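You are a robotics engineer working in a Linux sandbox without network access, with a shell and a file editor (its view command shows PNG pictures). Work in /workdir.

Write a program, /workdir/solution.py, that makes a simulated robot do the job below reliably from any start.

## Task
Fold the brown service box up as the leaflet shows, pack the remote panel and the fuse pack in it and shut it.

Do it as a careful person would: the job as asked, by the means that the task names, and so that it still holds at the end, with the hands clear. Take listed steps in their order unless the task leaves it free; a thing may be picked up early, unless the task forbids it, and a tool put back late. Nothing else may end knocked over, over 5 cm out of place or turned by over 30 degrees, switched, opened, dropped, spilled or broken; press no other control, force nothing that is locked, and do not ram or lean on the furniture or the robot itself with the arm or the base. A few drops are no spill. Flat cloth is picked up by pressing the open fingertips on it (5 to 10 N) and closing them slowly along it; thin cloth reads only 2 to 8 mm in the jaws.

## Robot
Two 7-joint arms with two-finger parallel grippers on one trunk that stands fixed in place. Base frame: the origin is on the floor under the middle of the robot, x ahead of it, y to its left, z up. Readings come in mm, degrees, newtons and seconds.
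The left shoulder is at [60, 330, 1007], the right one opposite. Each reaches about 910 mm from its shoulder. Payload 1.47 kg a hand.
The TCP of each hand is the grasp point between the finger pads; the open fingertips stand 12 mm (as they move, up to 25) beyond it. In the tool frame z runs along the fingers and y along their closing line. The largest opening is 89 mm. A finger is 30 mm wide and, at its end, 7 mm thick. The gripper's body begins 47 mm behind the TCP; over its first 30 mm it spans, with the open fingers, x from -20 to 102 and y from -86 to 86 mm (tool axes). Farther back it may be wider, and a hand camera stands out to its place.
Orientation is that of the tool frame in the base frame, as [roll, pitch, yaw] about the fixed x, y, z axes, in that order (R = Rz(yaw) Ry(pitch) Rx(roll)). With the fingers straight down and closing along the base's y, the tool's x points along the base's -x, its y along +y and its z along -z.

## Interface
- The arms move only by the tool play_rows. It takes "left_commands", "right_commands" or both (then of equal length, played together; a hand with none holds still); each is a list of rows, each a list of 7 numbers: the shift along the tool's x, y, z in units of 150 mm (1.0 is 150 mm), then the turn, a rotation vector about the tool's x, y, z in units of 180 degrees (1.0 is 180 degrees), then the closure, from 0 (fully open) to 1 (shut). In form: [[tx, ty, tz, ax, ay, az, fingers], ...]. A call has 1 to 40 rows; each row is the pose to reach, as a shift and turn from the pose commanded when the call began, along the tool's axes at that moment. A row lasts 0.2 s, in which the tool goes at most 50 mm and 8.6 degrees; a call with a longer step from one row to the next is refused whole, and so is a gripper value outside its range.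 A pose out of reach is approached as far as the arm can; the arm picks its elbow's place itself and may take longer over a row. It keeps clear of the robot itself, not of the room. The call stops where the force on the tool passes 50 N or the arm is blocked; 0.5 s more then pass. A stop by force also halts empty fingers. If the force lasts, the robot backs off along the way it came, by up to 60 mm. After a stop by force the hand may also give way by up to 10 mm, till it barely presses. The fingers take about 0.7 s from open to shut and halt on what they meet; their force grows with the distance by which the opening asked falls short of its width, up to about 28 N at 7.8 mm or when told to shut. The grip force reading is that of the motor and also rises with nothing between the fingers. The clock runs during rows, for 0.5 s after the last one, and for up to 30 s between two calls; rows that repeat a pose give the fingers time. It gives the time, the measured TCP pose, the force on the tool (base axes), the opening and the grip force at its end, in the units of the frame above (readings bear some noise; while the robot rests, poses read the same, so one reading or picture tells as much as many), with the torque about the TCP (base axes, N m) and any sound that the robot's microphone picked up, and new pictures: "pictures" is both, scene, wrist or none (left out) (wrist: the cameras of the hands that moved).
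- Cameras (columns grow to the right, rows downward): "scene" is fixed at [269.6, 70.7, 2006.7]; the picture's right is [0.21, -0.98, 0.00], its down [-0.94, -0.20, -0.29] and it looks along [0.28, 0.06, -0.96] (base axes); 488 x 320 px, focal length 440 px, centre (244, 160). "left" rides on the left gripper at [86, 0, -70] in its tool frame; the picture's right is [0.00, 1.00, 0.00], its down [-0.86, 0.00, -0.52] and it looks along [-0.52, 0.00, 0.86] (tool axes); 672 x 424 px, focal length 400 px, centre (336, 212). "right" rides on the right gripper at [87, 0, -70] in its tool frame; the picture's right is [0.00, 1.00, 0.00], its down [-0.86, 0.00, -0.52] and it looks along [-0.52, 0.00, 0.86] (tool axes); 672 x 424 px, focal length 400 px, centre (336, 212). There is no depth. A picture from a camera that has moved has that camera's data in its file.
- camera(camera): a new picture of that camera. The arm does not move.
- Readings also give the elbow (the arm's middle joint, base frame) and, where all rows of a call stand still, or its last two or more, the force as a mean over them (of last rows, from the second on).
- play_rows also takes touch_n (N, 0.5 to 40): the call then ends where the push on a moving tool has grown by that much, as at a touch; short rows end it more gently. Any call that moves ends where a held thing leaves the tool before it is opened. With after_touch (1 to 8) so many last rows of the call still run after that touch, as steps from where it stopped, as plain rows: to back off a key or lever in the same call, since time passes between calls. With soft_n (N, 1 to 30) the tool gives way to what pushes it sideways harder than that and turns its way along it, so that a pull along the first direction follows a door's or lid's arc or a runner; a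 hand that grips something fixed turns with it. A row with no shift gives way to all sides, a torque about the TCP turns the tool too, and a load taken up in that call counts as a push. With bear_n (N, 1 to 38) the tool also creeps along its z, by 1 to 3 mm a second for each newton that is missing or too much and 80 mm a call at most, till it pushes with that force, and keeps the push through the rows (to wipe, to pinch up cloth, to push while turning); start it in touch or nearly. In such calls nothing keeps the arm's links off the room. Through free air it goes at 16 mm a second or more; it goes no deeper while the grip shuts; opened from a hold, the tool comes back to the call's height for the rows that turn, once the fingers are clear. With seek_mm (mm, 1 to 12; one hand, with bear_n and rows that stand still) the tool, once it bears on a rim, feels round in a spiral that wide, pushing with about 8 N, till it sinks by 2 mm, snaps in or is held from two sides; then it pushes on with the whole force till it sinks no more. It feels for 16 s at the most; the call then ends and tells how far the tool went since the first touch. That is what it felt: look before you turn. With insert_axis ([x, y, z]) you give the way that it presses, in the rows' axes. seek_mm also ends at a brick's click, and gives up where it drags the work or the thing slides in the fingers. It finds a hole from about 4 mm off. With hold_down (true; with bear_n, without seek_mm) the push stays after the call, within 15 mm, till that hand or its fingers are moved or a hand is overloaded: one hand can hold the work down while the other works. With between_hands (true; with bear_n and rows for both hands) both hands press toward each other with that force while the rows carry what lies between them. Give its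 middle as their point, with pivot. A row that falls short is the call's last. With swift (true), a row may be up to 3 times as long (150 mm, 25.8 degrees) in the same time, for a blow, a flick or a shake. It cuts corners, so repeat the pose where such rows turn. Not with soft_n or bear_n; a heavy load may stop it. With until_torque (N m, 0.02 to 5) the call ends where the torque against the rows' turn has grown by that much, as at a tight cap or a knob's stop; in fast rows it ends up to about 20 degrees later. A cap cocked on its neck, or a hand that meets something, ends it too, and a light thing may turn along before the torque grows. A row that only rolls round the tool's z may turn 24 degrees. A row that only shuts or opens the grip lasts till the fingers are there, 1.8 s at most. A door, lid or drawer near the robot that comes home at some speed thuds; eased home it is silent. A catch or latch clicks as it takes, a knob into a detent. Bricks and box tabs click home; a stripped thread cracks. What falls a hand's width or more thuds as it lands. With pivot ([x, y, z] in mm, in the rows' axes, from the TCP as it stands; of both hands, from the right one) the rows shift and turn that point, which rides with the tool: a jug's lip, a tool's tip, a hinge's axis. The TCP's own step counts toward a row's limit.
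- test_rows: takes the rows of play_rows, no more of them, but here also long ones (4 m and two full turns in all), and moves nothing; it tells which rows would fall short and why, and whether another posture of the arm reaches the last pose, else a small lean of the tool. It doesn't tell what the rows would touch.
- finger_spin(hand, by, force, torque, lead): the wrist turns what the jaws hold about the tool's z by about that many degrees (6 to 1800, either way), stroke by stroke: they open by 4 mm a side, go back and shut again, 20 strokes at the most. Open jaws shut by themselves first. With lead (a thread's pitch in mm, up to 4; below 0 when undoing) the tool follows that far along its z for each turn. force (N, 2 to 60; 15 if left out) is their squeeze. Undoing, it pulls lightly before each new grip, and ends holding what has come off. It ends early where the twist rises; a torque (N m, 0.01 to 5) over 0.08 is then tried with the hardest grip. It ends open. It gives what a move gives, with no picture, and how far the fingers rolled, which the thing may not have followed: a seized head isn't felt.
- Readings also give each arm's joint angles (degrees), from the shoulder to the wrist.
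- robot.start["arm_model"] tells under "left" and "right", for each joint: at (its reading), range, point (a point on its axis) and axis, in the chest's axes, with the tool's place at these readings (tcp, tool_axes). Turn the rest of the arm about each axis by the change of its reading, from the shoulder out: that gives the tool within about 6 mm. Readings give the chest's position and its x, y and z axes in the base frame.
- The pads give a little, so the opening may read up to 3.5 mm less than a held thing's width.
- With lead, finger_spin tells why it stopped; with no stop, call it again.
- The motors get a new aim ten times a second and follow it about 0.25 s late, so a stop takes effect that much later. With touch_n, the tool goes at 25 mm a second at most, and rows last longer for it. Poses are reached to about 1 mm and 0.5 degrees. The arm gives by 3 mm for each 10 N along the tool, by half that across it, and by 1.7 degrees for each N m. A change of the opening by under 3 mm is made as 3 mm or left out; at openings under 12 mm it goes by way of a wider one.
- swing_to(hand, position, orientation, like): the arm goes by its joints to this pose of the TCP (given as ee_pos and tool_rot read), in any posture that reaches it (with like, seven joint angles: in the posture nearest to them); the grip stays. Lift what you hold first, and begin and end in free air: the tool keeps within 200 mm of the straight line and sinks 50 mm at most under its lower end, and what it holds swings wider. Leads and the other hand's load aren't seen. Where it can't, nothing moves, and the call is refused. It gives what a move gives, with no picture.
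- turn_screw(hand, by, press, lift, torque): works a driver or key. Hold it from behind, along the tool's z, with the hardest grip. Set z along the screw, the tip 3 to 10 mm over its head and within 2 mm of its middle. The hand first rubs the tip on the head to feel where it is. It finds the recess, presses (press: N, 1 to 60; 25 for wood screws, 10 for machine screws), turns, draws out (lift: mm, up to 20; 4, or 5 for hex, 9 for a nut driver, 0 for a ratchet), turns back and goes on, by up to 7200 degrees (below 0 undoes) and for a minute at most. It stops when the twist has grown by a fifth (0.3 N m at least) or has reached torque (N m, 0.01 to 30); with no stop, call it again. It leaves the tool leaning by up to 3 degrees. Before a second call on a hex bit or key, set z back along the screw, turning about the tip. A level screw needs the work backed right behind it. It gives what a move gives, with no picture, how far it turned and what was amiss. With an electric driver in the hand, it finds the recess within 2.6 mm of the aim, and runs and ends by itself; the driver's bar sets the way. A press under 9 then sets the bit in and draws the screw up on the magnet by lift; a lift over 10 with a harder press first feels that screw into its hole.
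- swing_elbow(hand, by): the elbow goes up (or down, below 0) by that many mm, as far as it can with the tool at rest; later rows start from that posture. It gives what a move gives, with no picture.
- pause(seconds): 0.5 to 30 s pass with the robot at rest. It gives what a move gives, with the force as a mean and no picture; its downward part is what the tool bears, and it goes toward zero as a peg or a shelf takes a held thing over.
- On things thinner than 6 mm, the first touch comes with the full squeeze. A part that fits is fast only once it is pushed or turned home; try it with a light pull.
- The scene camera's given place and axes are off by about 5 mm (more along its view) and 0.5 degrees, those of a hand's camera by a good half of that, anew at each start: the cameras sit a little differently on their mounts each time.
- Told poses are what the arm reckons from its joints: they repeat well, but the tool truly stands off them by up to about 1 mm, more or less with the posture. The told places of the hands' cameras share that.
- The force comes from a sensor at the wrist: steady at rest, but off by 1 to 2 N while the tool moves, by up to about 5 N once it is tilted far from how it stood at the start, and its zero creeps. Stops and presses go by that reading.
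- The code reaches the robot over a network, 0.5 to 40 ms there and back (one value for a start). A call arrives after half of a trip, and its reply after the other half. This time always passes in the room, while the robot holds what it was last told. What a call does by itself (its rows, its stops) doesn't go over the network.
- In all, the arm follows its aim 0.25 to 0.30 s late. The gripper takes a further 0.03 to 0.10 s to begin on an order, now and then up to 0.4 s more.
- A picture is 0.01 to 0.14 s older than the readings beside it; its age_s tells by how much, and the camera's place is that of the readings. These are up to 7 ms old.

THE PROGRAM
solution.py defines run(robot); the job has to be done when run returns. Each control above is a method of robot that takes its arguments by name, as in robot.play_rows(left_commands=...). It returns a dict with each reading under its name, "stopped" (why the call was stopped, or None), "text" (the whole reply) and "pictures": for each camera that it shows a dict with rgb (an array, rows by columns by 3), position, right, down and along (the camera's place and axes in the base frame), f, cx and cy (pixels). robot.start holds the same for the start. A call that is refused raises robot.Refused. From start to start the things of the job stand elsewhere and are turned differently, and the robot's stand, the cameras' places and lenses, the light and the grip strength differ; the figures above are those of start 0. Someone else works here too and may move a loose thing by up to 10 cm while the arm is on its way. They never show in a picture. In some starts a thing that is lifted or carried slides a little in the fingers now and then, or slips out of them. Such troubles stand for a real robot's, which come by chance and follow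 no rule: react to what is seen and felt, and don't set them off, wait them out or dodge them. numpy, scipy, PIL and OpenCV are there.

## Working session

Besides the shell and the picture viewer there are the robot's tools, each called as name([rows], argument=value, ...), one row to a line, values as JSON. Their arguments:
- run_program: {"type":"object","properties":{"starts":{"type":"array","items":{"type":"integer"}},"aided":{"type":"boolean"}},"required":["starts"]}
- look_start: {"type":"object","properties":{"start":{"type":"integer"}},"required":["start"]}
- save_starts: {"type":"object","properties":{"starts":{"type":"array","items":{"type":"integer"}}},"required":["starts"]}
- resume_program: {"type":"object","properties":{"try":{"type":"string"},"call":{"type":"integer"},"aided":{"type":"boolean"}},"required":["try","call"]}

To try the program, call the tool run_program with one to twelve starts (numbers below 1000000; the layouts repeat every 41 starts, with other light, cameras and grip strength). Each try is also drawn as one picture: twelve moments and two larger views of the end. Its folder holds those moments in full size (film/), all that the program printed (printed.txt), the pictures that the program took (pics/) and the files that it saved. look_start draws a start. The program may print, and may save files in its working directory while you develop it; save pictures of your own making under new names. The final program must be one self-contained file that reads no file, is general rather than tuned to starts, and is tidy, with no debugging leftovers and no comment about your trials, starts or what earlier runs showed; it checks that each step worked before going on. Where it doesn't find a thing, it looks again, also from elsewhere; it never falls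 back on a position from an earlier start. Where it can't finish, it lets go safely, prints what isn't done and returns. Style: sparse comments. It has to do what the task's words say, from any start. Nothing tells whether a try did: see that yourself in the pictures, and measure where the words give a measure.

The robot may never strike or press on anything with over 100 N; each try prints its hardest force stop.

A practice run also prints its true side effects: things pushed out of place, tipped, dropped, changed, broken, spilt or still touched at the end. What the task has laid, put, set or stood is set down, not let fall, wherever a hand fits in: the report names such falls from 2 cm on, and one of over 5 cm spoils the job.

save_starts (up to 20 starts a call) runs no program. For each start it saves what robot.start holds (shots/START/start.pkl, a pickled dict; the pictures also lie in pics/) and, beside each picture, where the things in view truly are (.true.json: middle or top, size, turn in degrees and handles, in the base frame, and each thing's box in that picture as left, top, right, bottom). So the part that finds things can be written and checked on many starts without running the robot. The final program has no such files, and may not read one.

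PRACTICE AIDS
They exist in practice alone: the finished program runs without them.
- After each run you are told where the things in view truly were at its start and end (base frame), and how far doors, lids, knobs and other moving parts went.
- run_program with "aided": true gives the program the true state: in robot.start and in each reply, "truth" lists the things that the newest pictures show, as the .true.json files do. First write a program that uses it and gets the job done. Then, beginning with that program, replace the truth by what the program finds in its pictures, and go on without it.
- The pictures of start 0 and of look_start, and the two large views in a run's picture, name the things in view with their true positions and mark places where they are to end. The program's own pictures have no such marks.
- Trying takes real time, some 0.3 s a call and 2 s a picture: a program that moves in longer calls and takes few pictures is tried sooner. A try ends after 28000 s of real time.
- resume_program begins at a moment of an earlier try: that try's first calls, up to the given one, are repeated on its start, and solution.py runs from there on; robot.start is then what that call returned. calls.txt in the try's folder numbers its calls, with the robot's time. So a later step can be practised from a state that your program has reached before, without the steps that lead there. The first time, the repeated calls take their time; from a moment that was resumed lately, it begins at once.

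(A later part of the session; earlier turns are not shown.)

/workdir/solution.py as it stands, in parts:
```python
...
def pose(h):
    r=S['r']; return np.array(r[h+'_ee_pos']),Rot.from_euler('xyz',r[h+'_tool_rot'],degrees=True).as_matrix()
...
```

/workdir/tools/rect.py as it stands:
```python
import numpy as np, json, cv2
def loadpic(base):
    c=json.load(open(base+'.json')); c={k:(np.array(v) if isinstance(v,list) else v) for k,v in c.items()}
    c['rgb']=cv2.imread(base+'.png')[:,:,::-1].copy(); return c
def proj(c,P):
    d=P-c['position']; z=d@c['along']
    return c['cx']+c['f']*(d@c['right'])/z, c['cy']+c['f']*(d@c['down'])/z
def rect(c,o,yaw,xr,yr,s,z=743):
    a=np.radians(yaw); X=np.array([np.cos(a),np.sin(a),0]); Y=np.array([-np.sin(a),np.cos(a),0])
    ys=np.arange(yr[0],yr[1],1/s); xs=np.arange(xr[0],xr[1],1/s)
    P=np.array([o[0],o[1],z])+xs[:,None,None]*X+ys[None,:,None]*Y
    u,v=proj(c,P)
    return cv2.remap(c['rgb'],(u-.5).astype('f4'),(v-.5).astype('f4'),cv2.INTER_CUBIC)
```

View /tmp/a.png

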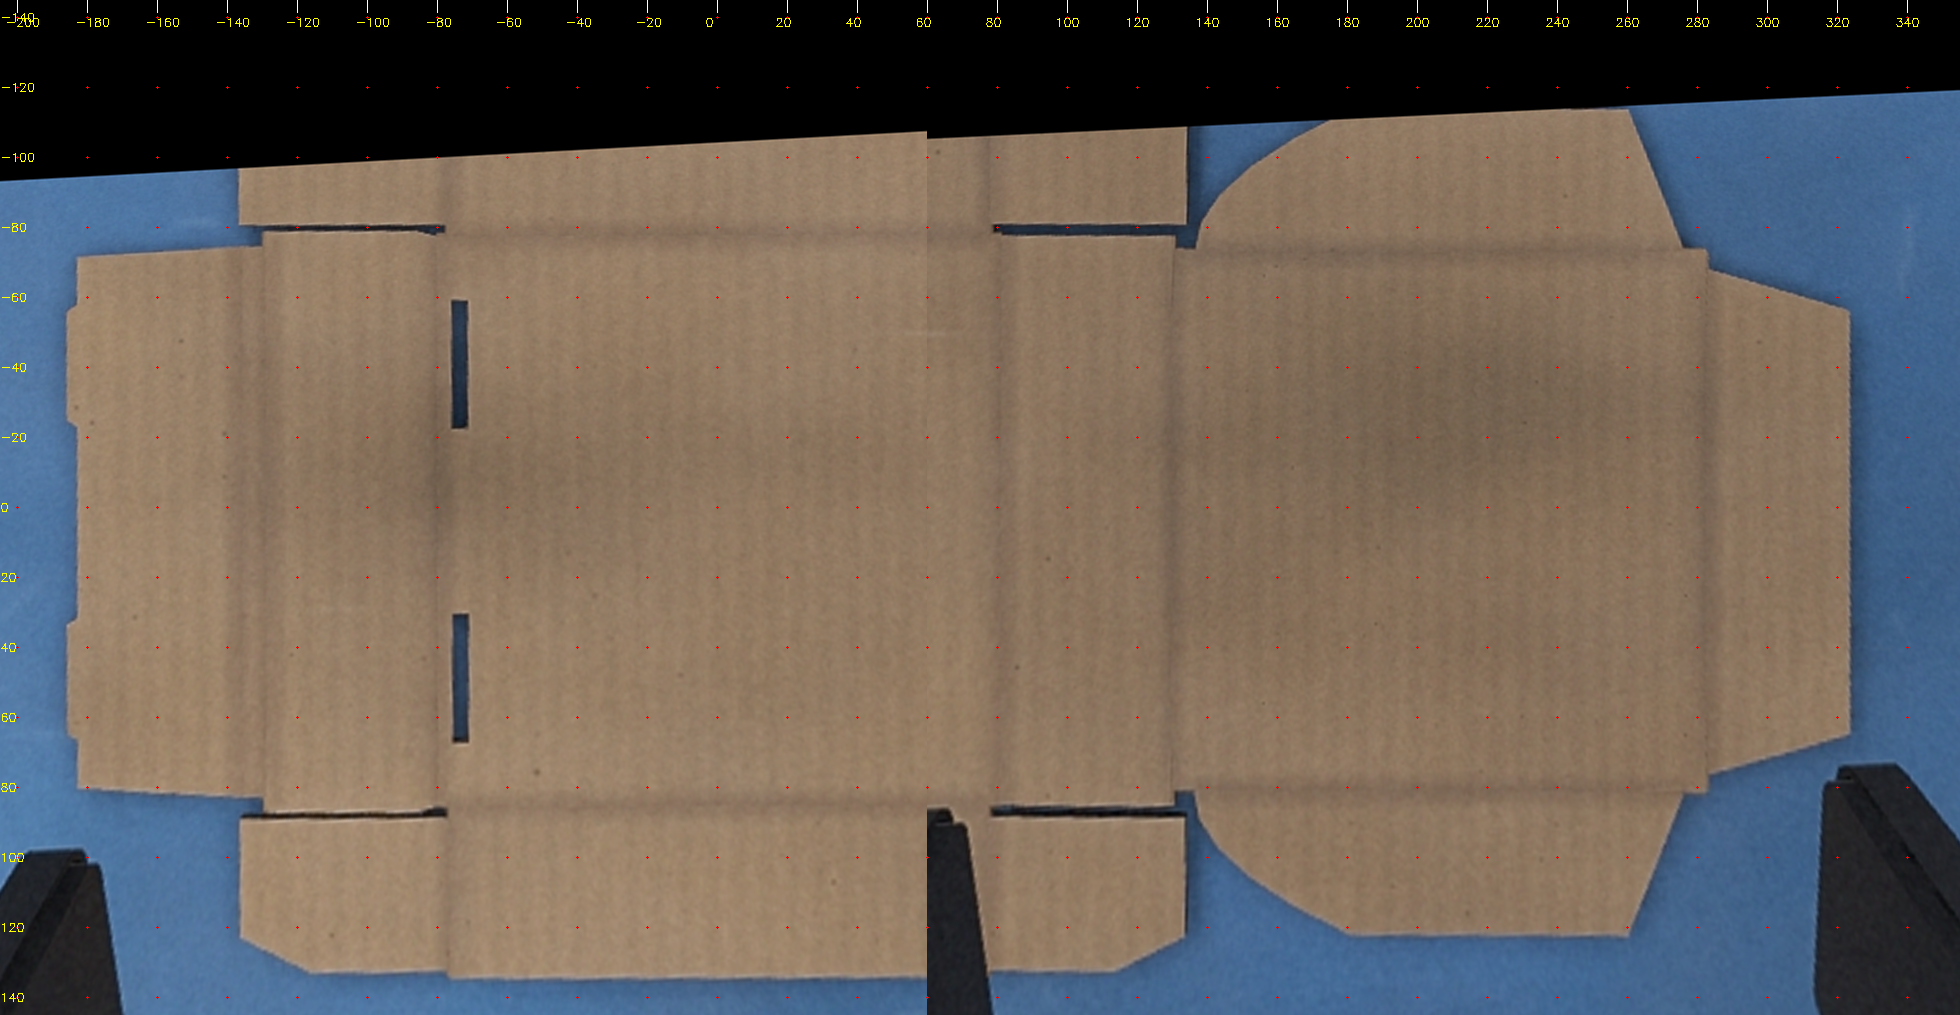

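```bash
cd /workdir
cat > tools/lib0.py <<'EOF'
import numpy as np, json
from scipy.spatial.transform import Rotation as Rot
LOG=open('log.txt','w')
def log(*a):
    print(*a,file=LOG); LOG.flush()
def U(v):
    v=np.array(v,float); return v/np.linalg.norm(v)
def frame(z,x):
    z=U(z); x=np.array(x,float); x=U(x-z*(x@z)); return np.array([x,np.cross(z,x),z]).T
def rz(a):
    return Rot.from_euler('z',a,degrees=True).as_matrix()
def r1(v): return np.round(np.array(v,float),1).tolist()
class Bot:
    def __init__(s,robot):
        s.robot=robot; s.r=robot.start; s.cmd={}; s.g={}; s.things={}
        for h in('left','right'):
            s.sync(h); s.g[h]=float(np.clip(1-s.r[h+'_grip_width']/89,0,1))
        s.note(s.r)
    def note(s,r):
        for t in r.get('truth') or []: s.things[t['name'].replace('brown service box ','')]=t
    def meas(s,h):
        return np.array(s.r[h+'_ee_pos']),Rot.from_euler('xyz',s.r[h+'_tool_rot'],degrees=True).as_matrix()
    def sync(s,h): s.cmd[h]=s.meas(h)
    def dense(s,h,way,v,w):
        p,R=s.cmd[h]; g=s.g[h]; out=[]
        for q in way:
            p1,R1=np.array(q[0],float),q[1]; g1=q[2] if len(q)>2 else g
            rv=Rot.from_matrix(R.T@R1).as_rotvec()
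            n=max(1,int(np.ceil(max(np.linalg.norm(p1-p)/v,np.degrees(np.linalg.norm(rv))/w))))
            for k in range(1,n+1): out.append((p+(p1-p)*k/n,R@Rot.from_rotvec(rv*k/n).as_matrix(),g1))
            p,R,g=p1,R1,g1
        return out
    def go(s,left=None,right=None,v=45,w=8,tag='',**kw):
        P={h:s.dense(h,q,v,w) for h,q in(('left',left),('right',right)) if q}
        n=max(map(len,P.values()))
        for q in P.values(): q+= [q[-1]]*(n-len(q))
        for i in range(0,n,40):
            a={}
            for h,q in P.items():
                p0,R0=s.cmd[h]
                a[h+'_commands']=[[*map(float,R0.T@(p-p0)/150),*map(float,Rot.from_matrix(R0.T@R).as_rotvec()/np.pi),float(g)] for p,R,g in q[i:i+40]]
            s.r=s.robot.play_rows(**a,**kw); s.note(s.r)
            for h,q in P.items():
                p,R,g=q[min(i+40,n)-1]; s.cmd[h]=(p,R); s.g[h]=g
                m,M=s.meas(h)
                log(tag,h[0],'t',s.r['time_s'],'err',r1(m-p),r1(np.degrees(Rot.from_matrix(R.T@M).magnitude())),'F',s.r[h+'_force'],'w',s.r[h+'_grip_width'],s.r['stopped'] or '',s.r.get('sound',''))
                if s.r['stopped'] or 'bear_n' in kw or 'soft_n' in kw: s.sync(h)
            if s.r['stopped']: break
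        return s.r
    def cam(s,c):
        r=s.robot.camera(camera=c); s.note(r); return r['pictures'][c]
    def ang(s):
        return {k:t['now'] for k,t in s.things.items() if 'now' in t and abs(t['now'])>0.5}
EOF
cat > /tmp/e.py <<'EOF'
def run(robot):
    b=Bot(robot)
    D=[0,0,-1]
    b.go(left=[([420,330,1000],frame([0,-1,-.6],[0,0,1]),0)],right=[([420,-50,1000],frame(D,[0,-1,0]),0)])
    log(b.r['text'])
    b.go(left=[([420,170,1000],frame([0,-1,.6],[0,0,1]),0)])
    log(b.r['text'])
    b.cam('left')
    b.go(right=[([420,-50,1000],frame(D,[0,-1,0]),1)]*4)
    b.cam('left')
    b.go(right=[([420,-50,1000],frame(D,[1,0,0]),1)]*2)
    b.cam('left')
    b.go(left=[([420,330,1000],frame([0,-1,-.6],[0,0,1]),0)])
    for g in (1,.9,.75,.5,.25,0):
        b.go(right=[([520,-300,790],frame(D,[1,0,0]),g)]*4)
        b.go(right=[([520,-300,740],frame(D,[1,0,0]),g)],v=2,touch_n=3)
        log(g,b.r['right_grip_width'],b.r['right_ee_pos'],b.r['right_force'],b.r['right_joint angles'])
        b.go(right=[([520,-300,790],frame(D,[1,0,0]),g)])
    log(b.r['text']); log(b.r.keys())
EOF
cat tools/lib0.py /tmp/e.py > solution.py
```

```text
(no output)
```

run_program(starts=[38], aided=true)

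```text
start 38: the program ran to its end; ended at 58 s after 26 calls; force stops 0; side effects: none; picture: runs/006_start38/film.png
truly, at the start (base frame, mm): brown service box middle [559.0, 132.0, 741.0], turned -4.0 degrees; remote panel middle [511.0, -135.0, 751.0], turned 101.0 degrees; brown service box inside top [559.0, 133.0, 743.0], turned -4.0 degrees; fuse pack middle [682.0, -108.0, 752.0], turned -10.0 degrees; brown service box left back ear middle [460.0, 244.0, 741.0], turned to 0.0 degrees (shut 90.0, open 0.0); brown service box left side middle [453.0, 138.0, 741.0], turned to -0.0 degrees (shut 90.0, open 0.0); brown service box back wall middle [566.0, 238.0, 741.0], turned to -0.0 degrees (shut 90.0, open 0.0); brown service box left lid wing middle [477.0, 348.0, 741.0], turned to 0.0 degrees (shut 90.0, open 0.0); brown service box lid middle [573.0, 338.0, 741.0], turned to 0.0 degrees (shut 90.0, open 0.0); brown service box left front ear middle [446.0, 31.0, 741.0], turned to -0.0 degrees (shut 90.0, open 0.0); brown service box inner wall middle [549.0, -30.0, 741.0], turned to 0.0 degrees (shut 90.0, open 0.0); brown service box wall top middle [551.0, -2.0, 741.0], turned to -0.0 degrees (shut 90.0, open 0.0); brown service box right back ear middle [672.0, 230.0, 741.0], turned to 0.0 degrees (shut 90.0, open 0.0); brown service box front wall middle [552.0, 26.0, 741.0], turned to -0.0 degrees (shut 90.0, open 0.0); brown service box right side middle [665.0, 125.0, 741.0], turned to -0.0 degrees (shut 90.0, open 0.0); brown service box lid flap middle [579.0, 435.0, 741.0], turned to 0.0 degrees (shut 90.0, open 0.0)
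truly, at the end (base frame, mm): brown service box middle [559.0, 132.0, 741.0], turned -4.0 degrees; remote panel middle [511.0, -135.0, 751.0], turned 101.0 degrees; fuse pack middle [682.0, -108.0, 752.0], turned -10.0 degrees; brown service box left lid wing middle [477.0, 348.0, 741.0], turned to 0.0 degrees (shut 90.0, open 0.0); brown service box left back ear middle [460.0, 244.0, 741.0], turned to 0.0 degrees (shut 90.0, open 0.0); brown service box lid middle [573.0, 338.0, 741.0], turned to 0.0 degrees (shut 90.0, open 0.0); brown service box back wall middle [566.0, 238.0, 741.0], turned to -0.0 degrees (shut 90.0, open 0.0); brown service box lid flap middle [579.0, 435.0, 741.0], turned to 0.0 degrees (shut 90.0, open 0.0); brown service box inner wall middle [549.0, -30.0, 741.0], turned to 0.0 degrees (shut 90.0, open 0.0); brown service box right side middle [665.0, 125.0, 741.0], turned to -0.0 degrees (shut 90.0, open 0.0); brown service box wall top middle [551.0, -2.0, 741.0], turned to -0.0 degrees (shut 90.0, open 0.0); brown service box front wall middle [552.0, 26.0, 741.0], turned to -0.0 degrees (shut 90.0, open 0.0)
truly, parts that move: brown service box left back ear turns from 90 (shut) to 0 (open) degrees: 0 at the start, 0 to 0 on the way, 0 at the end; brown service box left side turns from 90 (shut) to 0 (open) degrees: -0 at the start, -0 to -0 on the way, -0 at the end; brown service box back wall turns from 90 (shut) to 0 (open) degrees: -0 at the start, -0 to -0 on the way, -0 at the end; brown service box left lid wing turns from 90 (shut) to 0 (open) degrees: 0 at the start, 0 to 0 on the way, 0 at the end; brown service box lid turns from 90 (shut) to 0 (open) degrees: 0 at the start, 0 to 0 on the way, 0 at the end; brown service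 box left front ear turns from 90 (shut) to 0 (open) degrees: -0 at the start, -0 to -0 on the way, -0 at the end; brown service box inner wall turns from 90 (shut) to 0 (open) degrees: 0 at the start, 0 to 0 on the way, 0 at the end; brown service box wall top turns from 90 (shut) to 0 (open) degrees: -0 at the start, -0 to -0 on the way, -0 at the end
```

```bash
cd /workdir; cat > tools/mont.py <<'EOF'
import sys,glob
from PIL import Image, ImageDraw
# usage: mont.py out cols scale files...
out,cols,sc=sys.argv[1],int(sys.argv[2]),float(sys.argv[3]); fs=sys.argv[4:]
ims=[Image.open(f).convert('RGB') for f in fs]
W,H=int(672*sc),int(424*sc)
M=Image.new('RGB',(W*cols,H*((len(ims)+cols-1)//cols)))
for i,(f,im) in enumerate(zip(fs,ims)):
    k=min(W/im.width,H/im.height); im=im.resize((int(im.width*k),int(im.height*k)),Image.LANCZOS)
    ImageDraw.Draw(im).text((4,4),f.split('/')[-1][:-4],fill=(255,255,0))
    M.paste(im,(W*(i%cols),H*(i//cols)))
M.save(out)
EOF
R=runs/006_start38; ls $R $R/pics; grep -E "^ [lr] t|^[0-9]|dict" $R/log.txt; tail -22 $R/log.txt | head -5;  python3 tools/mont.py /tmp/a.png 3 1 $(ls $R/pics/*left.png | tail -3)
```

```text
runs/006_start38:
calls.txt
film
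film.png
log.txt
pics
printed.txt
solution.py

runs/006_start38/pics:
000_left.json
000_left.png
000_right.json
000_right.png
000_scene.json
000_scene.png
004_left.json
004_left.png
006_left.json
006_left.png
008_left.json
008_left.png
 l t 3.4 err [0.2, 0.0, -0.2] 0.2 F [-2.0, -2.7, 1.2] w 88.7  
 r t 3.4 err [0.4, -2.2, 0.1] 2.0 F [0.1, -0.5, 0.0] w 88.7  
 l t 5.5 err [0.0, -0.4, -0.1] 0.1 F [-1.1, -0.8, 2.9] w 88.7  
 r t 7.5 err [0.4, -2.7, 0.5] 2.0 F [-0.2, 0.1, -0.1] w 0.0  
 r t 8.3 err [0.4, -2.7, 0.5] 92.0 F [-0.1, -0.2, -0.2] w 0.0  
 l t 10.5 err [-0.3, 0.5, -0.2] 0.4 F [-1.9, -2.8, 1.4] w 88.7  
 r t 13.2 err [-353.9, 157.4, 0.9] 92.1 F [-0.1, -0.1, -0.2] w 0.0  
 r t 16.4 err [-353.5, 157.0, 27.7] 92.1 F [0.0, -0.2, 0.0] w 0.0  
1 0.0 [166.5, -143.0, 767.7] [0.0, -0.2, 0.0] [119.2, -95.0, -88.6, 172.3, -89.1, 95.1, -156.4]
 r t 17.4 err [-353.6, 156.8, 27.5] 92.1 F [-0.1, -0.2, -0.1] w 0.0  
 r t 18.9 err [-353.5, 156.8, 27.5] 92.1 F [-0.1, -0.3, 0.0] w 10.1  
 r t 24.5 err [-353.2, 156.8, 28.9] 92.1 F [0.1, -0.1, 0.1] w 10.1  
0.9 10.1 [166.8, -143.2, 768.9] [0.1, -0.1, 0.1] [119.0, -95.8, -88.4, 172.4, -89.1, 95.8, -156.5]
 r t 25.5 err [-353.1, 156.8, 28.9] 92.1 F [-0.2, -0.3, -0.2] w 10.1  
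 r t 27.0 err [-353.1, 156.8, 28.9] 92.1 F [-0.1, -0.4, -0.3] w 22.0  
 r t 32.6 err [-353.7, 157.3, 29.2] 92.1 F [-0.1, -0.1, 0.1] w 22.0  
0.75 22.0 [166.3, -142.7, 769.2] [-0.1, -0.1, 0.1] [119.0, -95.9, -88.5, 172.5, -89.2, 95.8, -156.4]
 r t 33.5 err [-354.1, 157.1, 29.2] 92.1 F [-0.1, -0.1, -0.4] w 22.0  
 r t 35.1 err [-353.8, 157.1, 29.2] 92.1 F [-0.1, -0.1, -0.2] w 43.9  
 r t 40.7 err [-353.5, 156.8, 28.7] 92.1 F [0.1, 0.0, 0.1] w 43.9  
0.5 43.9 [166.5, -143.2, 768.7] [0.1, 0.0, 0.1] [119.0, -95.4, -88.3, 172.5, -89.1, 95.4, -156.4]
 r t 41.6 err [-353.6, 156.6, 29.2] 92.1 F [0.4, -0.1, -0.3] w 43.9  
 r t 43.4 err [-353.7, 156.6, 29.1] 92.1 F [-0.1, -0.1, -0.3] w 66.8  
 r t 49.0 err [-353.3, 157.1, 29.3] 92.1 F [-0.2, -0.5, 0.0] w 66.8  
0.25 66.8 [166.7, -142.9, 769.3] [-0.2, -0.5, 0.0] [119.0, -95.6, -88.2, 172.5, -89.0, 95.7, -156.4]
 r t 49.9 err [-353.4, 156.8, 29.1] 92.1 F [0.1, 0.1, -0.1] w 66.8  
 r t 51.5 err [-353.5, 156.7, 29.0] 92.1 F [0.0, -0.2, 0.0] w 88.7  
 r t 57.1 err [-353.3, 157.3, 29.2] 92.1 F [0.1, -0.2, 0.2] w 88.7  
0 88.7 [166.7, -142.7, 769.2] [0.1, -0.2, 0.2] [119.2, -96.4, -88.4, 172.4, -89.2, 96.4, -156.3]
 r t 58.0 err [-353.6, 156.8, 29.4] 92.1 F [-0.1, -0.3, -0.2] w 88.7  
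dict_keys(['stopped', 'text', 'time_s', 'left_ee_pos', 'left_tool_rot', 'left_force', 'left_ft_torque', 'left_grip_width', 'left_grip_force', 'left_joint angles', 'left_elbow', 'right_ee_pos', 'right_tool_rot', 'right_force', 'right_ft_torque', 'right_grip_width', 'right_grip_force', 'right_joint angles', 'right_elbow', "right joints allow a turn about the tool's z of", 'chest position', 'chest axes', 'truth', 'pictures'])
 r t 58.0 err [-353.6, 156.8, 29.4] 92.1 F [-0.1, -0.3, -0.2] w 88.7  
time_s: 58.0
left_ee_pos: [419.9, 329.9, 999.8]
left_tool_rot: [179.7, -58.8, -89.8]
left_force: [-2.0, -2.5, 0.9]
```

View /tmp/a.png

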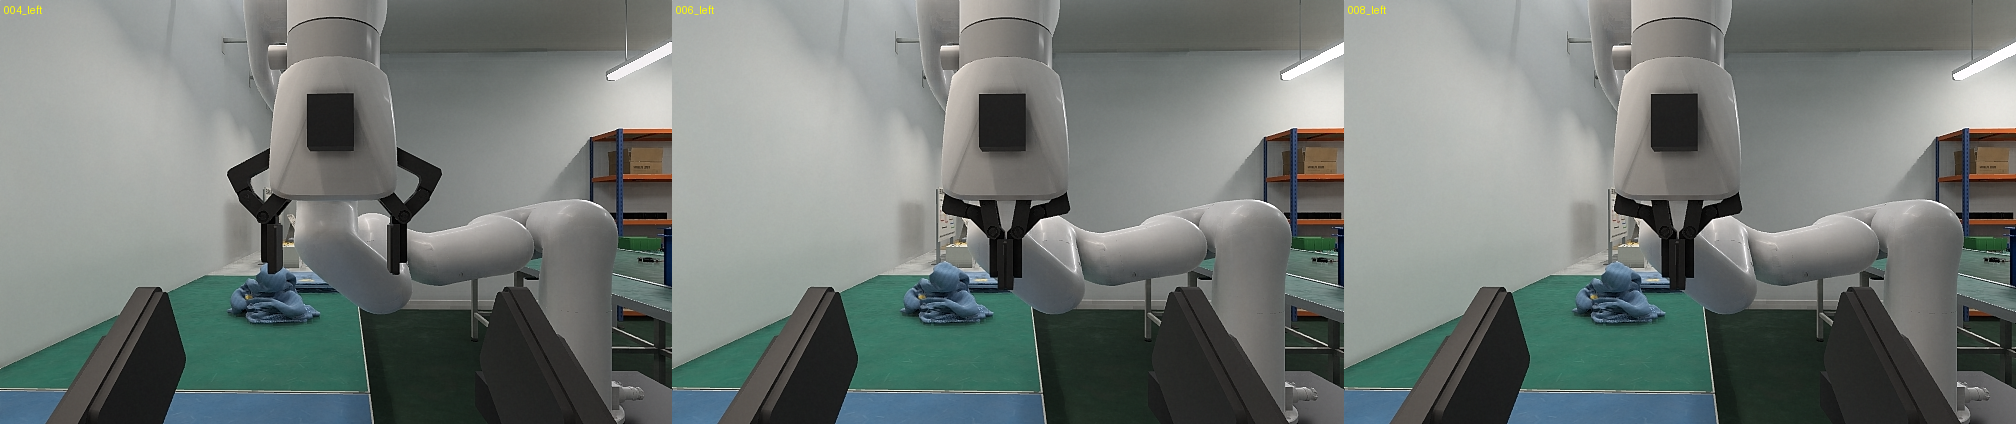

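```bash
cd /workdir; R=runs/006_start38; grep -E "joint|elbow|allow|short|reach" $R/log.txt | head -30;  python3 -c "
import pickle
for s in range(41):
    d=pickle.load(open(f'shots/{s}/start.pkl','rb'))
    print(s,[round(x) for x in d['left_ee_pos']],[round(x) for x in d['left_tool_rot']],[round(x) for x in d['left_joint angles']],[round(x) for x in d['right_ee_pos']],[round(x) for x in d['right_joint angles']],d['chest position'][2])
" | head -14
```

```text
left_joint angles: [56.4, -33.0, -77.5, 131.6, 25.3, 75.8, -114.3]
left_elbow: [20.3, 483.0, 1258.8]
right_joint angles: [170.1, -102.9, -40.5, 107.7, -88.7, 140.7, -175.4]
right_elbow: [356.1, -347.2, 980.0]
left joints allow a turn about the tool's z of: [120.0, -300.0]
right joints allow a turn about the tool's z of: [350.0, 0.0]
left_joint angles: [93.5, -73.5, -109.1, 141.3, 51.1, 66.1, -143.2]
left_elbow: [127.3, 612.0, 1074.0]
right_joint angles: [170.1, -102.8, -40.5, 107.7, -88.6, 140.7, -175.4]
right_elbow: [356.0, -347.0, 981.0]
left joints allow a turn about the tool's z of: [70.0, -330.0]
left_joint angles: [56.0, -32.9, -77.0, 131.7, 25.2, 75.7, -114.0]
left_elbow: [19.0, 482.1, 1259.1]
right_joint angles: [122.9, -98.6, -72.9, 170.4, -74.6, 101.1, -154.4]
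right_elbow: [261.0, -547.9, 979.0]
right joints allow a turn about the tool's z of: [360.0, -20.0]
dict_keys(['stopped', 'text', 'time_s', 'left_ee_pos', 'left_tool_rot', 'left_force', 'left_ft_torque', 'left_grip_width', 'left_grip_force', 'left_joint angles', 'left_elbow', 'right_ee_pos', 'right_tool_rot', 'right_force', 'right_ft_torque', 'right_grip_width', 'right_grip_force', 'right_joint angles', 'right_elbow', "right joints allow a turn about the tool's z of", 'chest position', 'chest axes', 'truth', 'pictures'])
0 [299, 651, 1081] [180, 0, 180] [-46, -15, -6, 114, -2, 81, 128] [398, -546, 1082] [-35, -15, 2, 114, 1, 81, 147] 1006.9
1 [451, 227, 986] [180, 0, 180] [37, -14, -21, 128, -6, 66, -161] [482, -627, 1002] [-16, 8, -21, 102, 3, 71, 143] 1007.0
2 [447, 122, 978] [-180, 0, -180] [34, -6, -5, 122, -1, 64, -151] [548, -242, 988] [117, -46, -83, 105, -46, 84, -137] 1007.0
3 [421, 192, 1061] [180, 0, 180] [72, -26, -41, 119, -17, 81, -144] [431, -171, 1056] [66, -19, -36, 118, -11, 78, -147] 1006.9
4 [410, 216, 1052] [180, 0, -180] [91, -43, -52, 122, -33, 89, -131] [456, -83, 1012] [26, -2, 6, 112, 0, 70, -148] 1006.9
5 [379, 266, 1075] [-180, 0, -180] [63, -39, -36, 126, -22, 88, -145] [446, -125, 1035] [44, -8, -15, 115, -2, 74, -150] 1007.0
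6 [432, 164, 1064] [180, 0, -180] [52, -15, -24, 116, -6, 79, -150] [442, -136, 1052] [65, -12, -34, 114, -7, 77, -147] 1006.7
7 [487, 191, 992] [-180, 0, -180] [31, -5, -12, 118, -1, 67, -161] [554, -278, 1000] [114, -49, -81, 103, -48, 88, -140] 1007.0
8 [419, 199, 1081] [180, 0, -180] [82, -31, -47, 116, -22, 87, -139] [343, -613, 1018] [-39, -15, -5, 124, -1, 71, 136] 1007.0
9 [478, 311, 1008] [-180, 0, 180] [-69, -26, 61, 121, 24, 74, 162] [458, -66, 1029] [28, 0, 6, 107, 0, 73, -146] 1007.0
10 [462, 268, 1028] [-180, 0, -180] [91, -42, -62, 119, -36, 85, -140] [534, -181, 977] [-56, 26, 84, 108, -27, 71, -143] 1007.1
11 [435, 252, 1003] [180, 0, 180] [74, -31, -52, 128, -25, 75, -146] [456, -662, 1024] [-14, 8, -28, 99, 4, 74, 137] 1006.9
12 [464, 232, 998] [180, 0, 180] [48, -14, -32, 124, -8, 68, -160] [435, -158, 1050] [66, -17, -36, 117, -10, 77, -147] 1006.9
13 [487, 310, 1068] [180, 0, 180] [94, -44, -64, 109, -38, 93, -144] [393, -553, 1054] [-47, -16, 12, 118, 3, 77, 144] 1006.8
```

```bash
cd /workdir; cat > /tmp/t.py <<'EOF'
import sys; sys.path.insert(0,'tools')
from rect import *
import pickle
s=0.22
ims=[]
for k in range(41):
    d=pickle.load(open(f'shots/{k}/start.pkl','rb'))
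    xs=np.arange(1200,50,-1/s); ys=np.arange(800,-500,-1/s)
    P=np.stack(np.broadcast_arrays(xs[:,None],ys[None,:],740.),-1)
    out=np.zeros(P.shape,np.uint8)
    for c in ('left','right','scene'):
        c=d['pictures'][c]; u,v=proj(c,P)
        im=cv2.remap(c['rgb'],u.astype('f4'),v.astype('f4'),cv2.INTER_LINEAR)
        im[((P-c['position'])@c['along'])<0]=0
        f=im.astype(float); good=(f.max(-1)-f.min(-1))>0.25*f.max(-1)+3
        o=out.astype(float); og=(o.max(-1)-o.min(-1))>0.25*o.max(-1)+3
        m=(im.sum(-1)>0)&(good|~og); out[m]=im[m]
    for x in range(200,1200,200): cv2.line(out,(int(795*s),int((1200-x)*s)),(int(815*s),int((1200-x)*s)),(255,0,0),1)
    cv2.circle(out,(int(800*s),int((1200-500)*s)),3,(255,0,0),-1)
    cv2.putText(out,str(k),(2,14),0,.5,(255,255,0)); ims.append(out)
ims.append(ims[0]*0)
cv2.imwrite('/tmp/a.png',np.vstack([np.hstack(ims[i:i+7]) for i in range(0,42,7)])[:,:,::-1])
EOF
python3 /tmp/t.py
```

```text
(no output)
```

View /tmp/a.png

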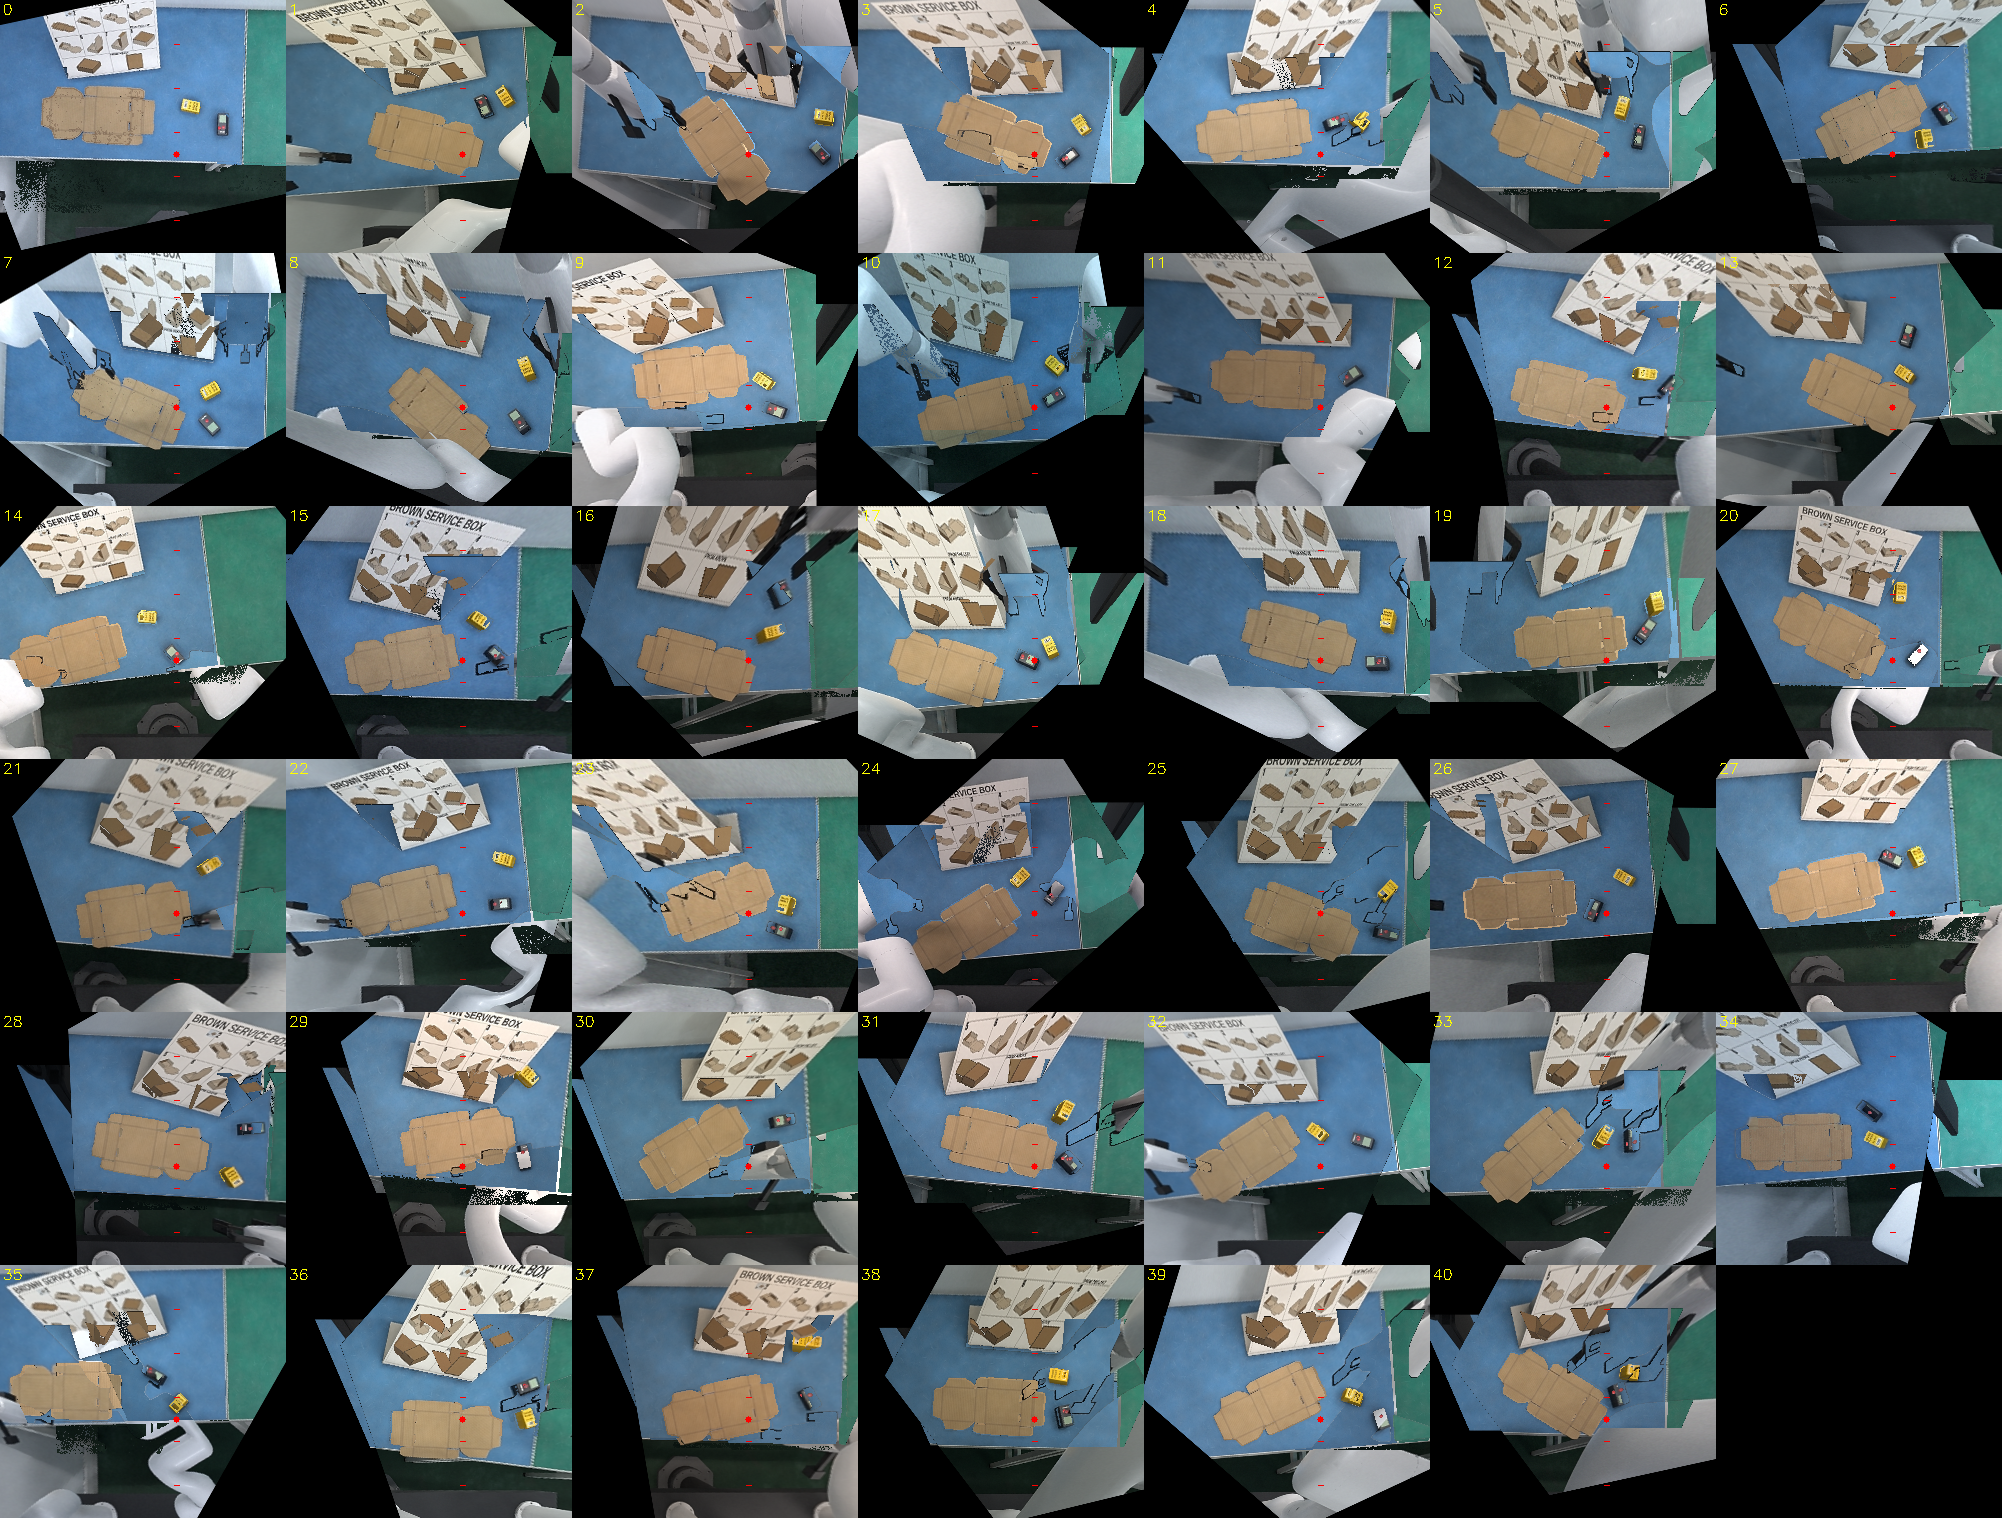

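```bash
cd /workdir
cat >> tools/lib0.py <<'EOF'
class Kin:
    def __init__(s,m,chest):
        s.at=np.radians(m['at']); s.pt=np.array(m['point'])+chest; s.ax=np.array([U(a) for a in m['axis']])
        s.tcp=np.array(m['tcp'])+chest; s.R=np.array(m['tool_axes']).T; s.lim=np.radians(m['range'])
    def fk(s,q):
        R=np.eye(3); t=np.zeros(3); ax=[]; pt=[]
        for a,p,d in zip(s.ax,s.pt,q-s.at):
            ax.append(R@a); pt.append(R@p+t)
            E=Rot.from_rotvec(a*d).as_matrix(); t=t+R@(p-E@p); R=R@E
        return R@s.tcp+t,R@s.R,np.array(ax),np.array(pt)
    def ik(s,p,R,q0=None,rest=(30,10,0,100,0,80,0)):
        rest=np.radians(rest); q=rest.copy() if q0 is None else np.radians(q0)
        W=np.array([.2,.3,1,.2,.5,.2,.3])
        for it in range(150):
            p1,R1,ax,pt=s.fk(q)
            e=np.r_[(p-p1)/300,Rot.from_matrix(R@R1.T).as_rotvec()]
            J=np.vstack([np.cross(ax,p1-pt).T/300,ax.T])
            Ji=J.T@np.linalg.inv(J@J.T+1e-3*np.eye(6))
            dq=Ji@e+(np.eye(7)-Ji@J)@(W*(rest-q))*(.5 if it<120 else 0)
            q=np.clip(q+dq*min(1,.3/(np.abs(dq).max()+1e-9)),s.lim[:,0]+.05,s.lim[:,1]-.05)
        return np.degrees(q),np.linalg.norm(e)*300
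def swing(b,h,p,R):
    q,e=b.kin[h].ik(np.array(p,float),R)
    b.r=b.robot.swing_to(hand=h,position=[float(x) for x in p],orientation=[float(x) for x in Rot.from_matrix(R).as_euler('xyz',degrees=True)],like=[float(x) for x in q])
    b.sync(h); log('swing',h,r1(q),r1(e),b.r[h+'_joint angles'],b.r['stopped'])
def mk(robot,model=None):
    b=Bot(robot); m=robot.start.get('arm_model') or model
    if m: b.kin={h:Kin(m[h],np.array(robot.start['chest position'])) for h in m}
    return b
D=np.array([0,0,-1.])
EOF
cat > /tmp/e.py <<'EOF'
def run(robot):
    b=mk(robot)
    t=b.things['brown service box']; O=np.array([*t['centre'][:2],740.]); B=rz(t['yaw'])
    swing(b,'right',[480,-300,950],frame(D,[1,0,0]))
    swing(b,'left',[480,330,950],frame(D,[1,0,0]))
    for g in (1,.9,.75,.5,.25,0):
        b.go(right=[([520,-300,772],frame(D,[1,0,0]),g)]*4)
        b.go(right=[([520,-300,740],frame(D,[1,0,0]),g)],v=1.5,touch_n=3)
        log('TOUCH',g,b.r['right_grip_width'],b.r['right_ee_pos'],b.r['right_force'],b.r['right_joint angles'])
        b.go(right=[([520,-300,772],frame(D,[1,0,0]),g)])
    TIP=25
    def P(x,y,z,R): return (O+B@np.array([x,y,z],float)-R[:,2]*TIP,R,1)
    H=B@frame([0,-.6,-1],[1,0,0]); W=B@frame(D,[0,-1,0])
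    b.go(left=[P(0,60,100,H),P(0,60,14,H)],right=[([520,-300,900],frame(D,[1,0,0]),1),P(145,-20,100,W)],tag='pre')
    log(b.r['left_joint angles'],b.r['right_joint angles'])
    b.go(left=[(*b.cmd['left'],1)]*6,bear_n=20,hold_down=True,tag='hold')
    log(b.r['text'][:600])
    b.go(right=[P(145,-20,6,W)]); b.go(right=[P(145,-20,-5,W)],v=1,touch_n=2,tag='table')
    p=B.T@(b.meas('right')[0]-O); log(p); z0=p[2]-TIP+.8
    b.go(right=[P(145,-20,z0,W)])
    b.go(right=[P(130,-20,z0,W)],v=.7,touch_n=4,tag='edge')
    p=B.T@(b.meas('right')[0]-O); log(p); x0=p[0]
    b.cam('scene')
    for a in (5,10,15,20,30,40,50):
        a=np.radians(a)
        b.go(right=[P(x0-49.5*(1-np.cos(a))-.3,-20,z0+49.5*np.sin(a),W)],v=2,tag='arc')
        log(b.ang(),b.r['left_force'],b.things['brown service box']['centre'])
    b.cam('scene');b.cam('right');b.cam('left')
EOF
cat tools/lib0.py /tmp/e.py > solution.py
```

```text
(no output)
```

run_program(starts=[38], aided=true)

```text
start 38: the program ran to its end; ended at 64 s after 37 calls; force stops 0; side effects: service box is still touched; picture: runs/007_start38/film.png
truly, at the start (base frame, mm): brown service box middle [559.0, 132.0, 741.0], turned -4.0 degrees; remote panel middle [511.0, -135.0, 751.0], turned 101.0 degrees; brown service box inside top [559.0, 133.0, 743.0], turned -4.0 degrees; fuse pack middle [682.0, -108.0, 752.0], turned -10.0 degrees; brown service box left back ear middle [460.0, 244.0, 741.0], turned to 0.0 degrees (shut 90.0, open 0.0); brown service box left side middle [453.0, 138.0, 741.0], turned to -0.0 degrees (shut 90.0, open 0.0); brown service box back wall middle [566.0, 238.0, 741.0], turned to -0.0 degrees (shut 90.0, open 0.0); brown service box left lid wing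 middle [477.0, 348.0, 741.0], turned to 0.0 degrees (shut 90.0, open 0.0); brown service box lid middle [573.0, 338.0, 741.0], turned to 0.0 degrees (shut 90.0, open 0.0); brown service box left front ear middle [446.0, 31.0, 741.0], turned to -0.0 degrees (shut 90.0, open 0.0); brown service box inner wall middle [549.0, -30.0, 741.0], turned to 0.0 degrees (shut 90.0, open 0.0); brown service box wall top middle [551.0, -2.0, 741.0], turned to -0.0 degrees (shut 90.0, open 0.0); brown service box right back ear middle [672.0, 230.0, 741.0], turned to 0.0 degrees (shut 90.0, open 0.0); brown service box front wall middle [552.0, 26.0, 741.0], turned to -0.0 degrees (shut 90.0, open 0.0); brown service box right side middle [665.0, 125.0, 741.0], turned to -0.0 degrees (shut 90.0, open 0.0); brown service box lid flap middle [579.0, 435.0, 741.0], turned to 0.0 degrees (shut 90.0, open 0.0)
truly, at the end (base frame, mm): brown service box middle [561.0, 129.0, 741.0], turned -4.0 degrees; remote panel middle [511.0, -135.0, 751.0], turned 101.0 degrees; brown service box inside top [561.0, 131.0, 743.0], turned -4.0 degrees; brown service box back wall middle [568.0, 235.0, 741.0], turned to 0.0 degrees (shut 90.0, open 0.0); brown service box right front ear middle [659.0, 15.0, 742.0], turned to -0.0 degrees (shut 90.0, open 0.0); brown service box front wall middle [554.0, 23.0, 742.0], turned to -0.0 degrees (shut 90.0, open 0.0); brown service box wall top middle [552.0, -4.0, 742.0], turned to -0.0 degrees (shut 90.0, open 0.0); brown service box right side middle [667.0, 122.0, 742.0], turned to 0.0 degrees (shut 90.0, open 0.0); brown service box right back ear middle [674.0, 228.0, 742.0], turned to 0.0 degrees (shut 90.0, open 0.0); brown service box left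 back ear middle [462.0, 242.0, 742.0], turned to 0.0 degrees (shut 90.0, open 0.0); brown service box inner wall middle [550.0, -32.0, 742.0], turned to -0.0 degrees (shut 90.0, open 0.0); brown service box left side middle [455.0, 137.0, 742.0], turned to 0.0 degrees (shut 90.0, open 0.0); brown service box lid middle [575.0, 336.0, 741.0], turned to -0.0 degrees (shut 90.0, open 0.0); brown service box right lid wing middle [671.0, 333.0, 741.0], turned to 0.0 degrees (shut 90.0, open 0.0); brown service box left lid wing middle [480.0, 346.0, 741.0], turned to 0.0 degrees (shut 90.0, open 0.0); brown service box left front ear middle [448.0, 29.0, 742.0], turned to -0.0 degrees (shut 90.0, open 0.0)
truly, parts that move: brown service box left back ear turns from 90 (shut) to 0 (open) degrees: 0 at the start, 0 to 0 on the way, 0 at the end; brown service box left side turns from 90 (shut) to 0 (open) degrees: -0 at the start, -0 to -0 on the way, 0 at the end; brown service box back wall turns from 90 (shut) to 0 (open) degrees: -0 at the start, -0 to -0 on the way, 0 at the end; brown service box left lid wing turns from 90 (shut) to 0 (open) degrees: 0 at the start, 0 to 0 on the way, 0 at the end; brown service box lid turns from 90 (shut) to 0 (open) degrees: 0 at the start, 0 to 0 on the way, -0 at the end; brown service box left front ear turns from 90 (shut) to 0 (open) degrees: -0 at the start, -0 to -0 on the way, -0 at the end; brown service box inner wall turns from 90 (shut) to 0 (open) degrees: 0 at the start, 0 to 0 on the way, -0 at the end; brown service box wall top turns from 90 (shut) to 0 (open) degrees: -0 at the start, -0 to -0 on the way, -0 at the end
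```

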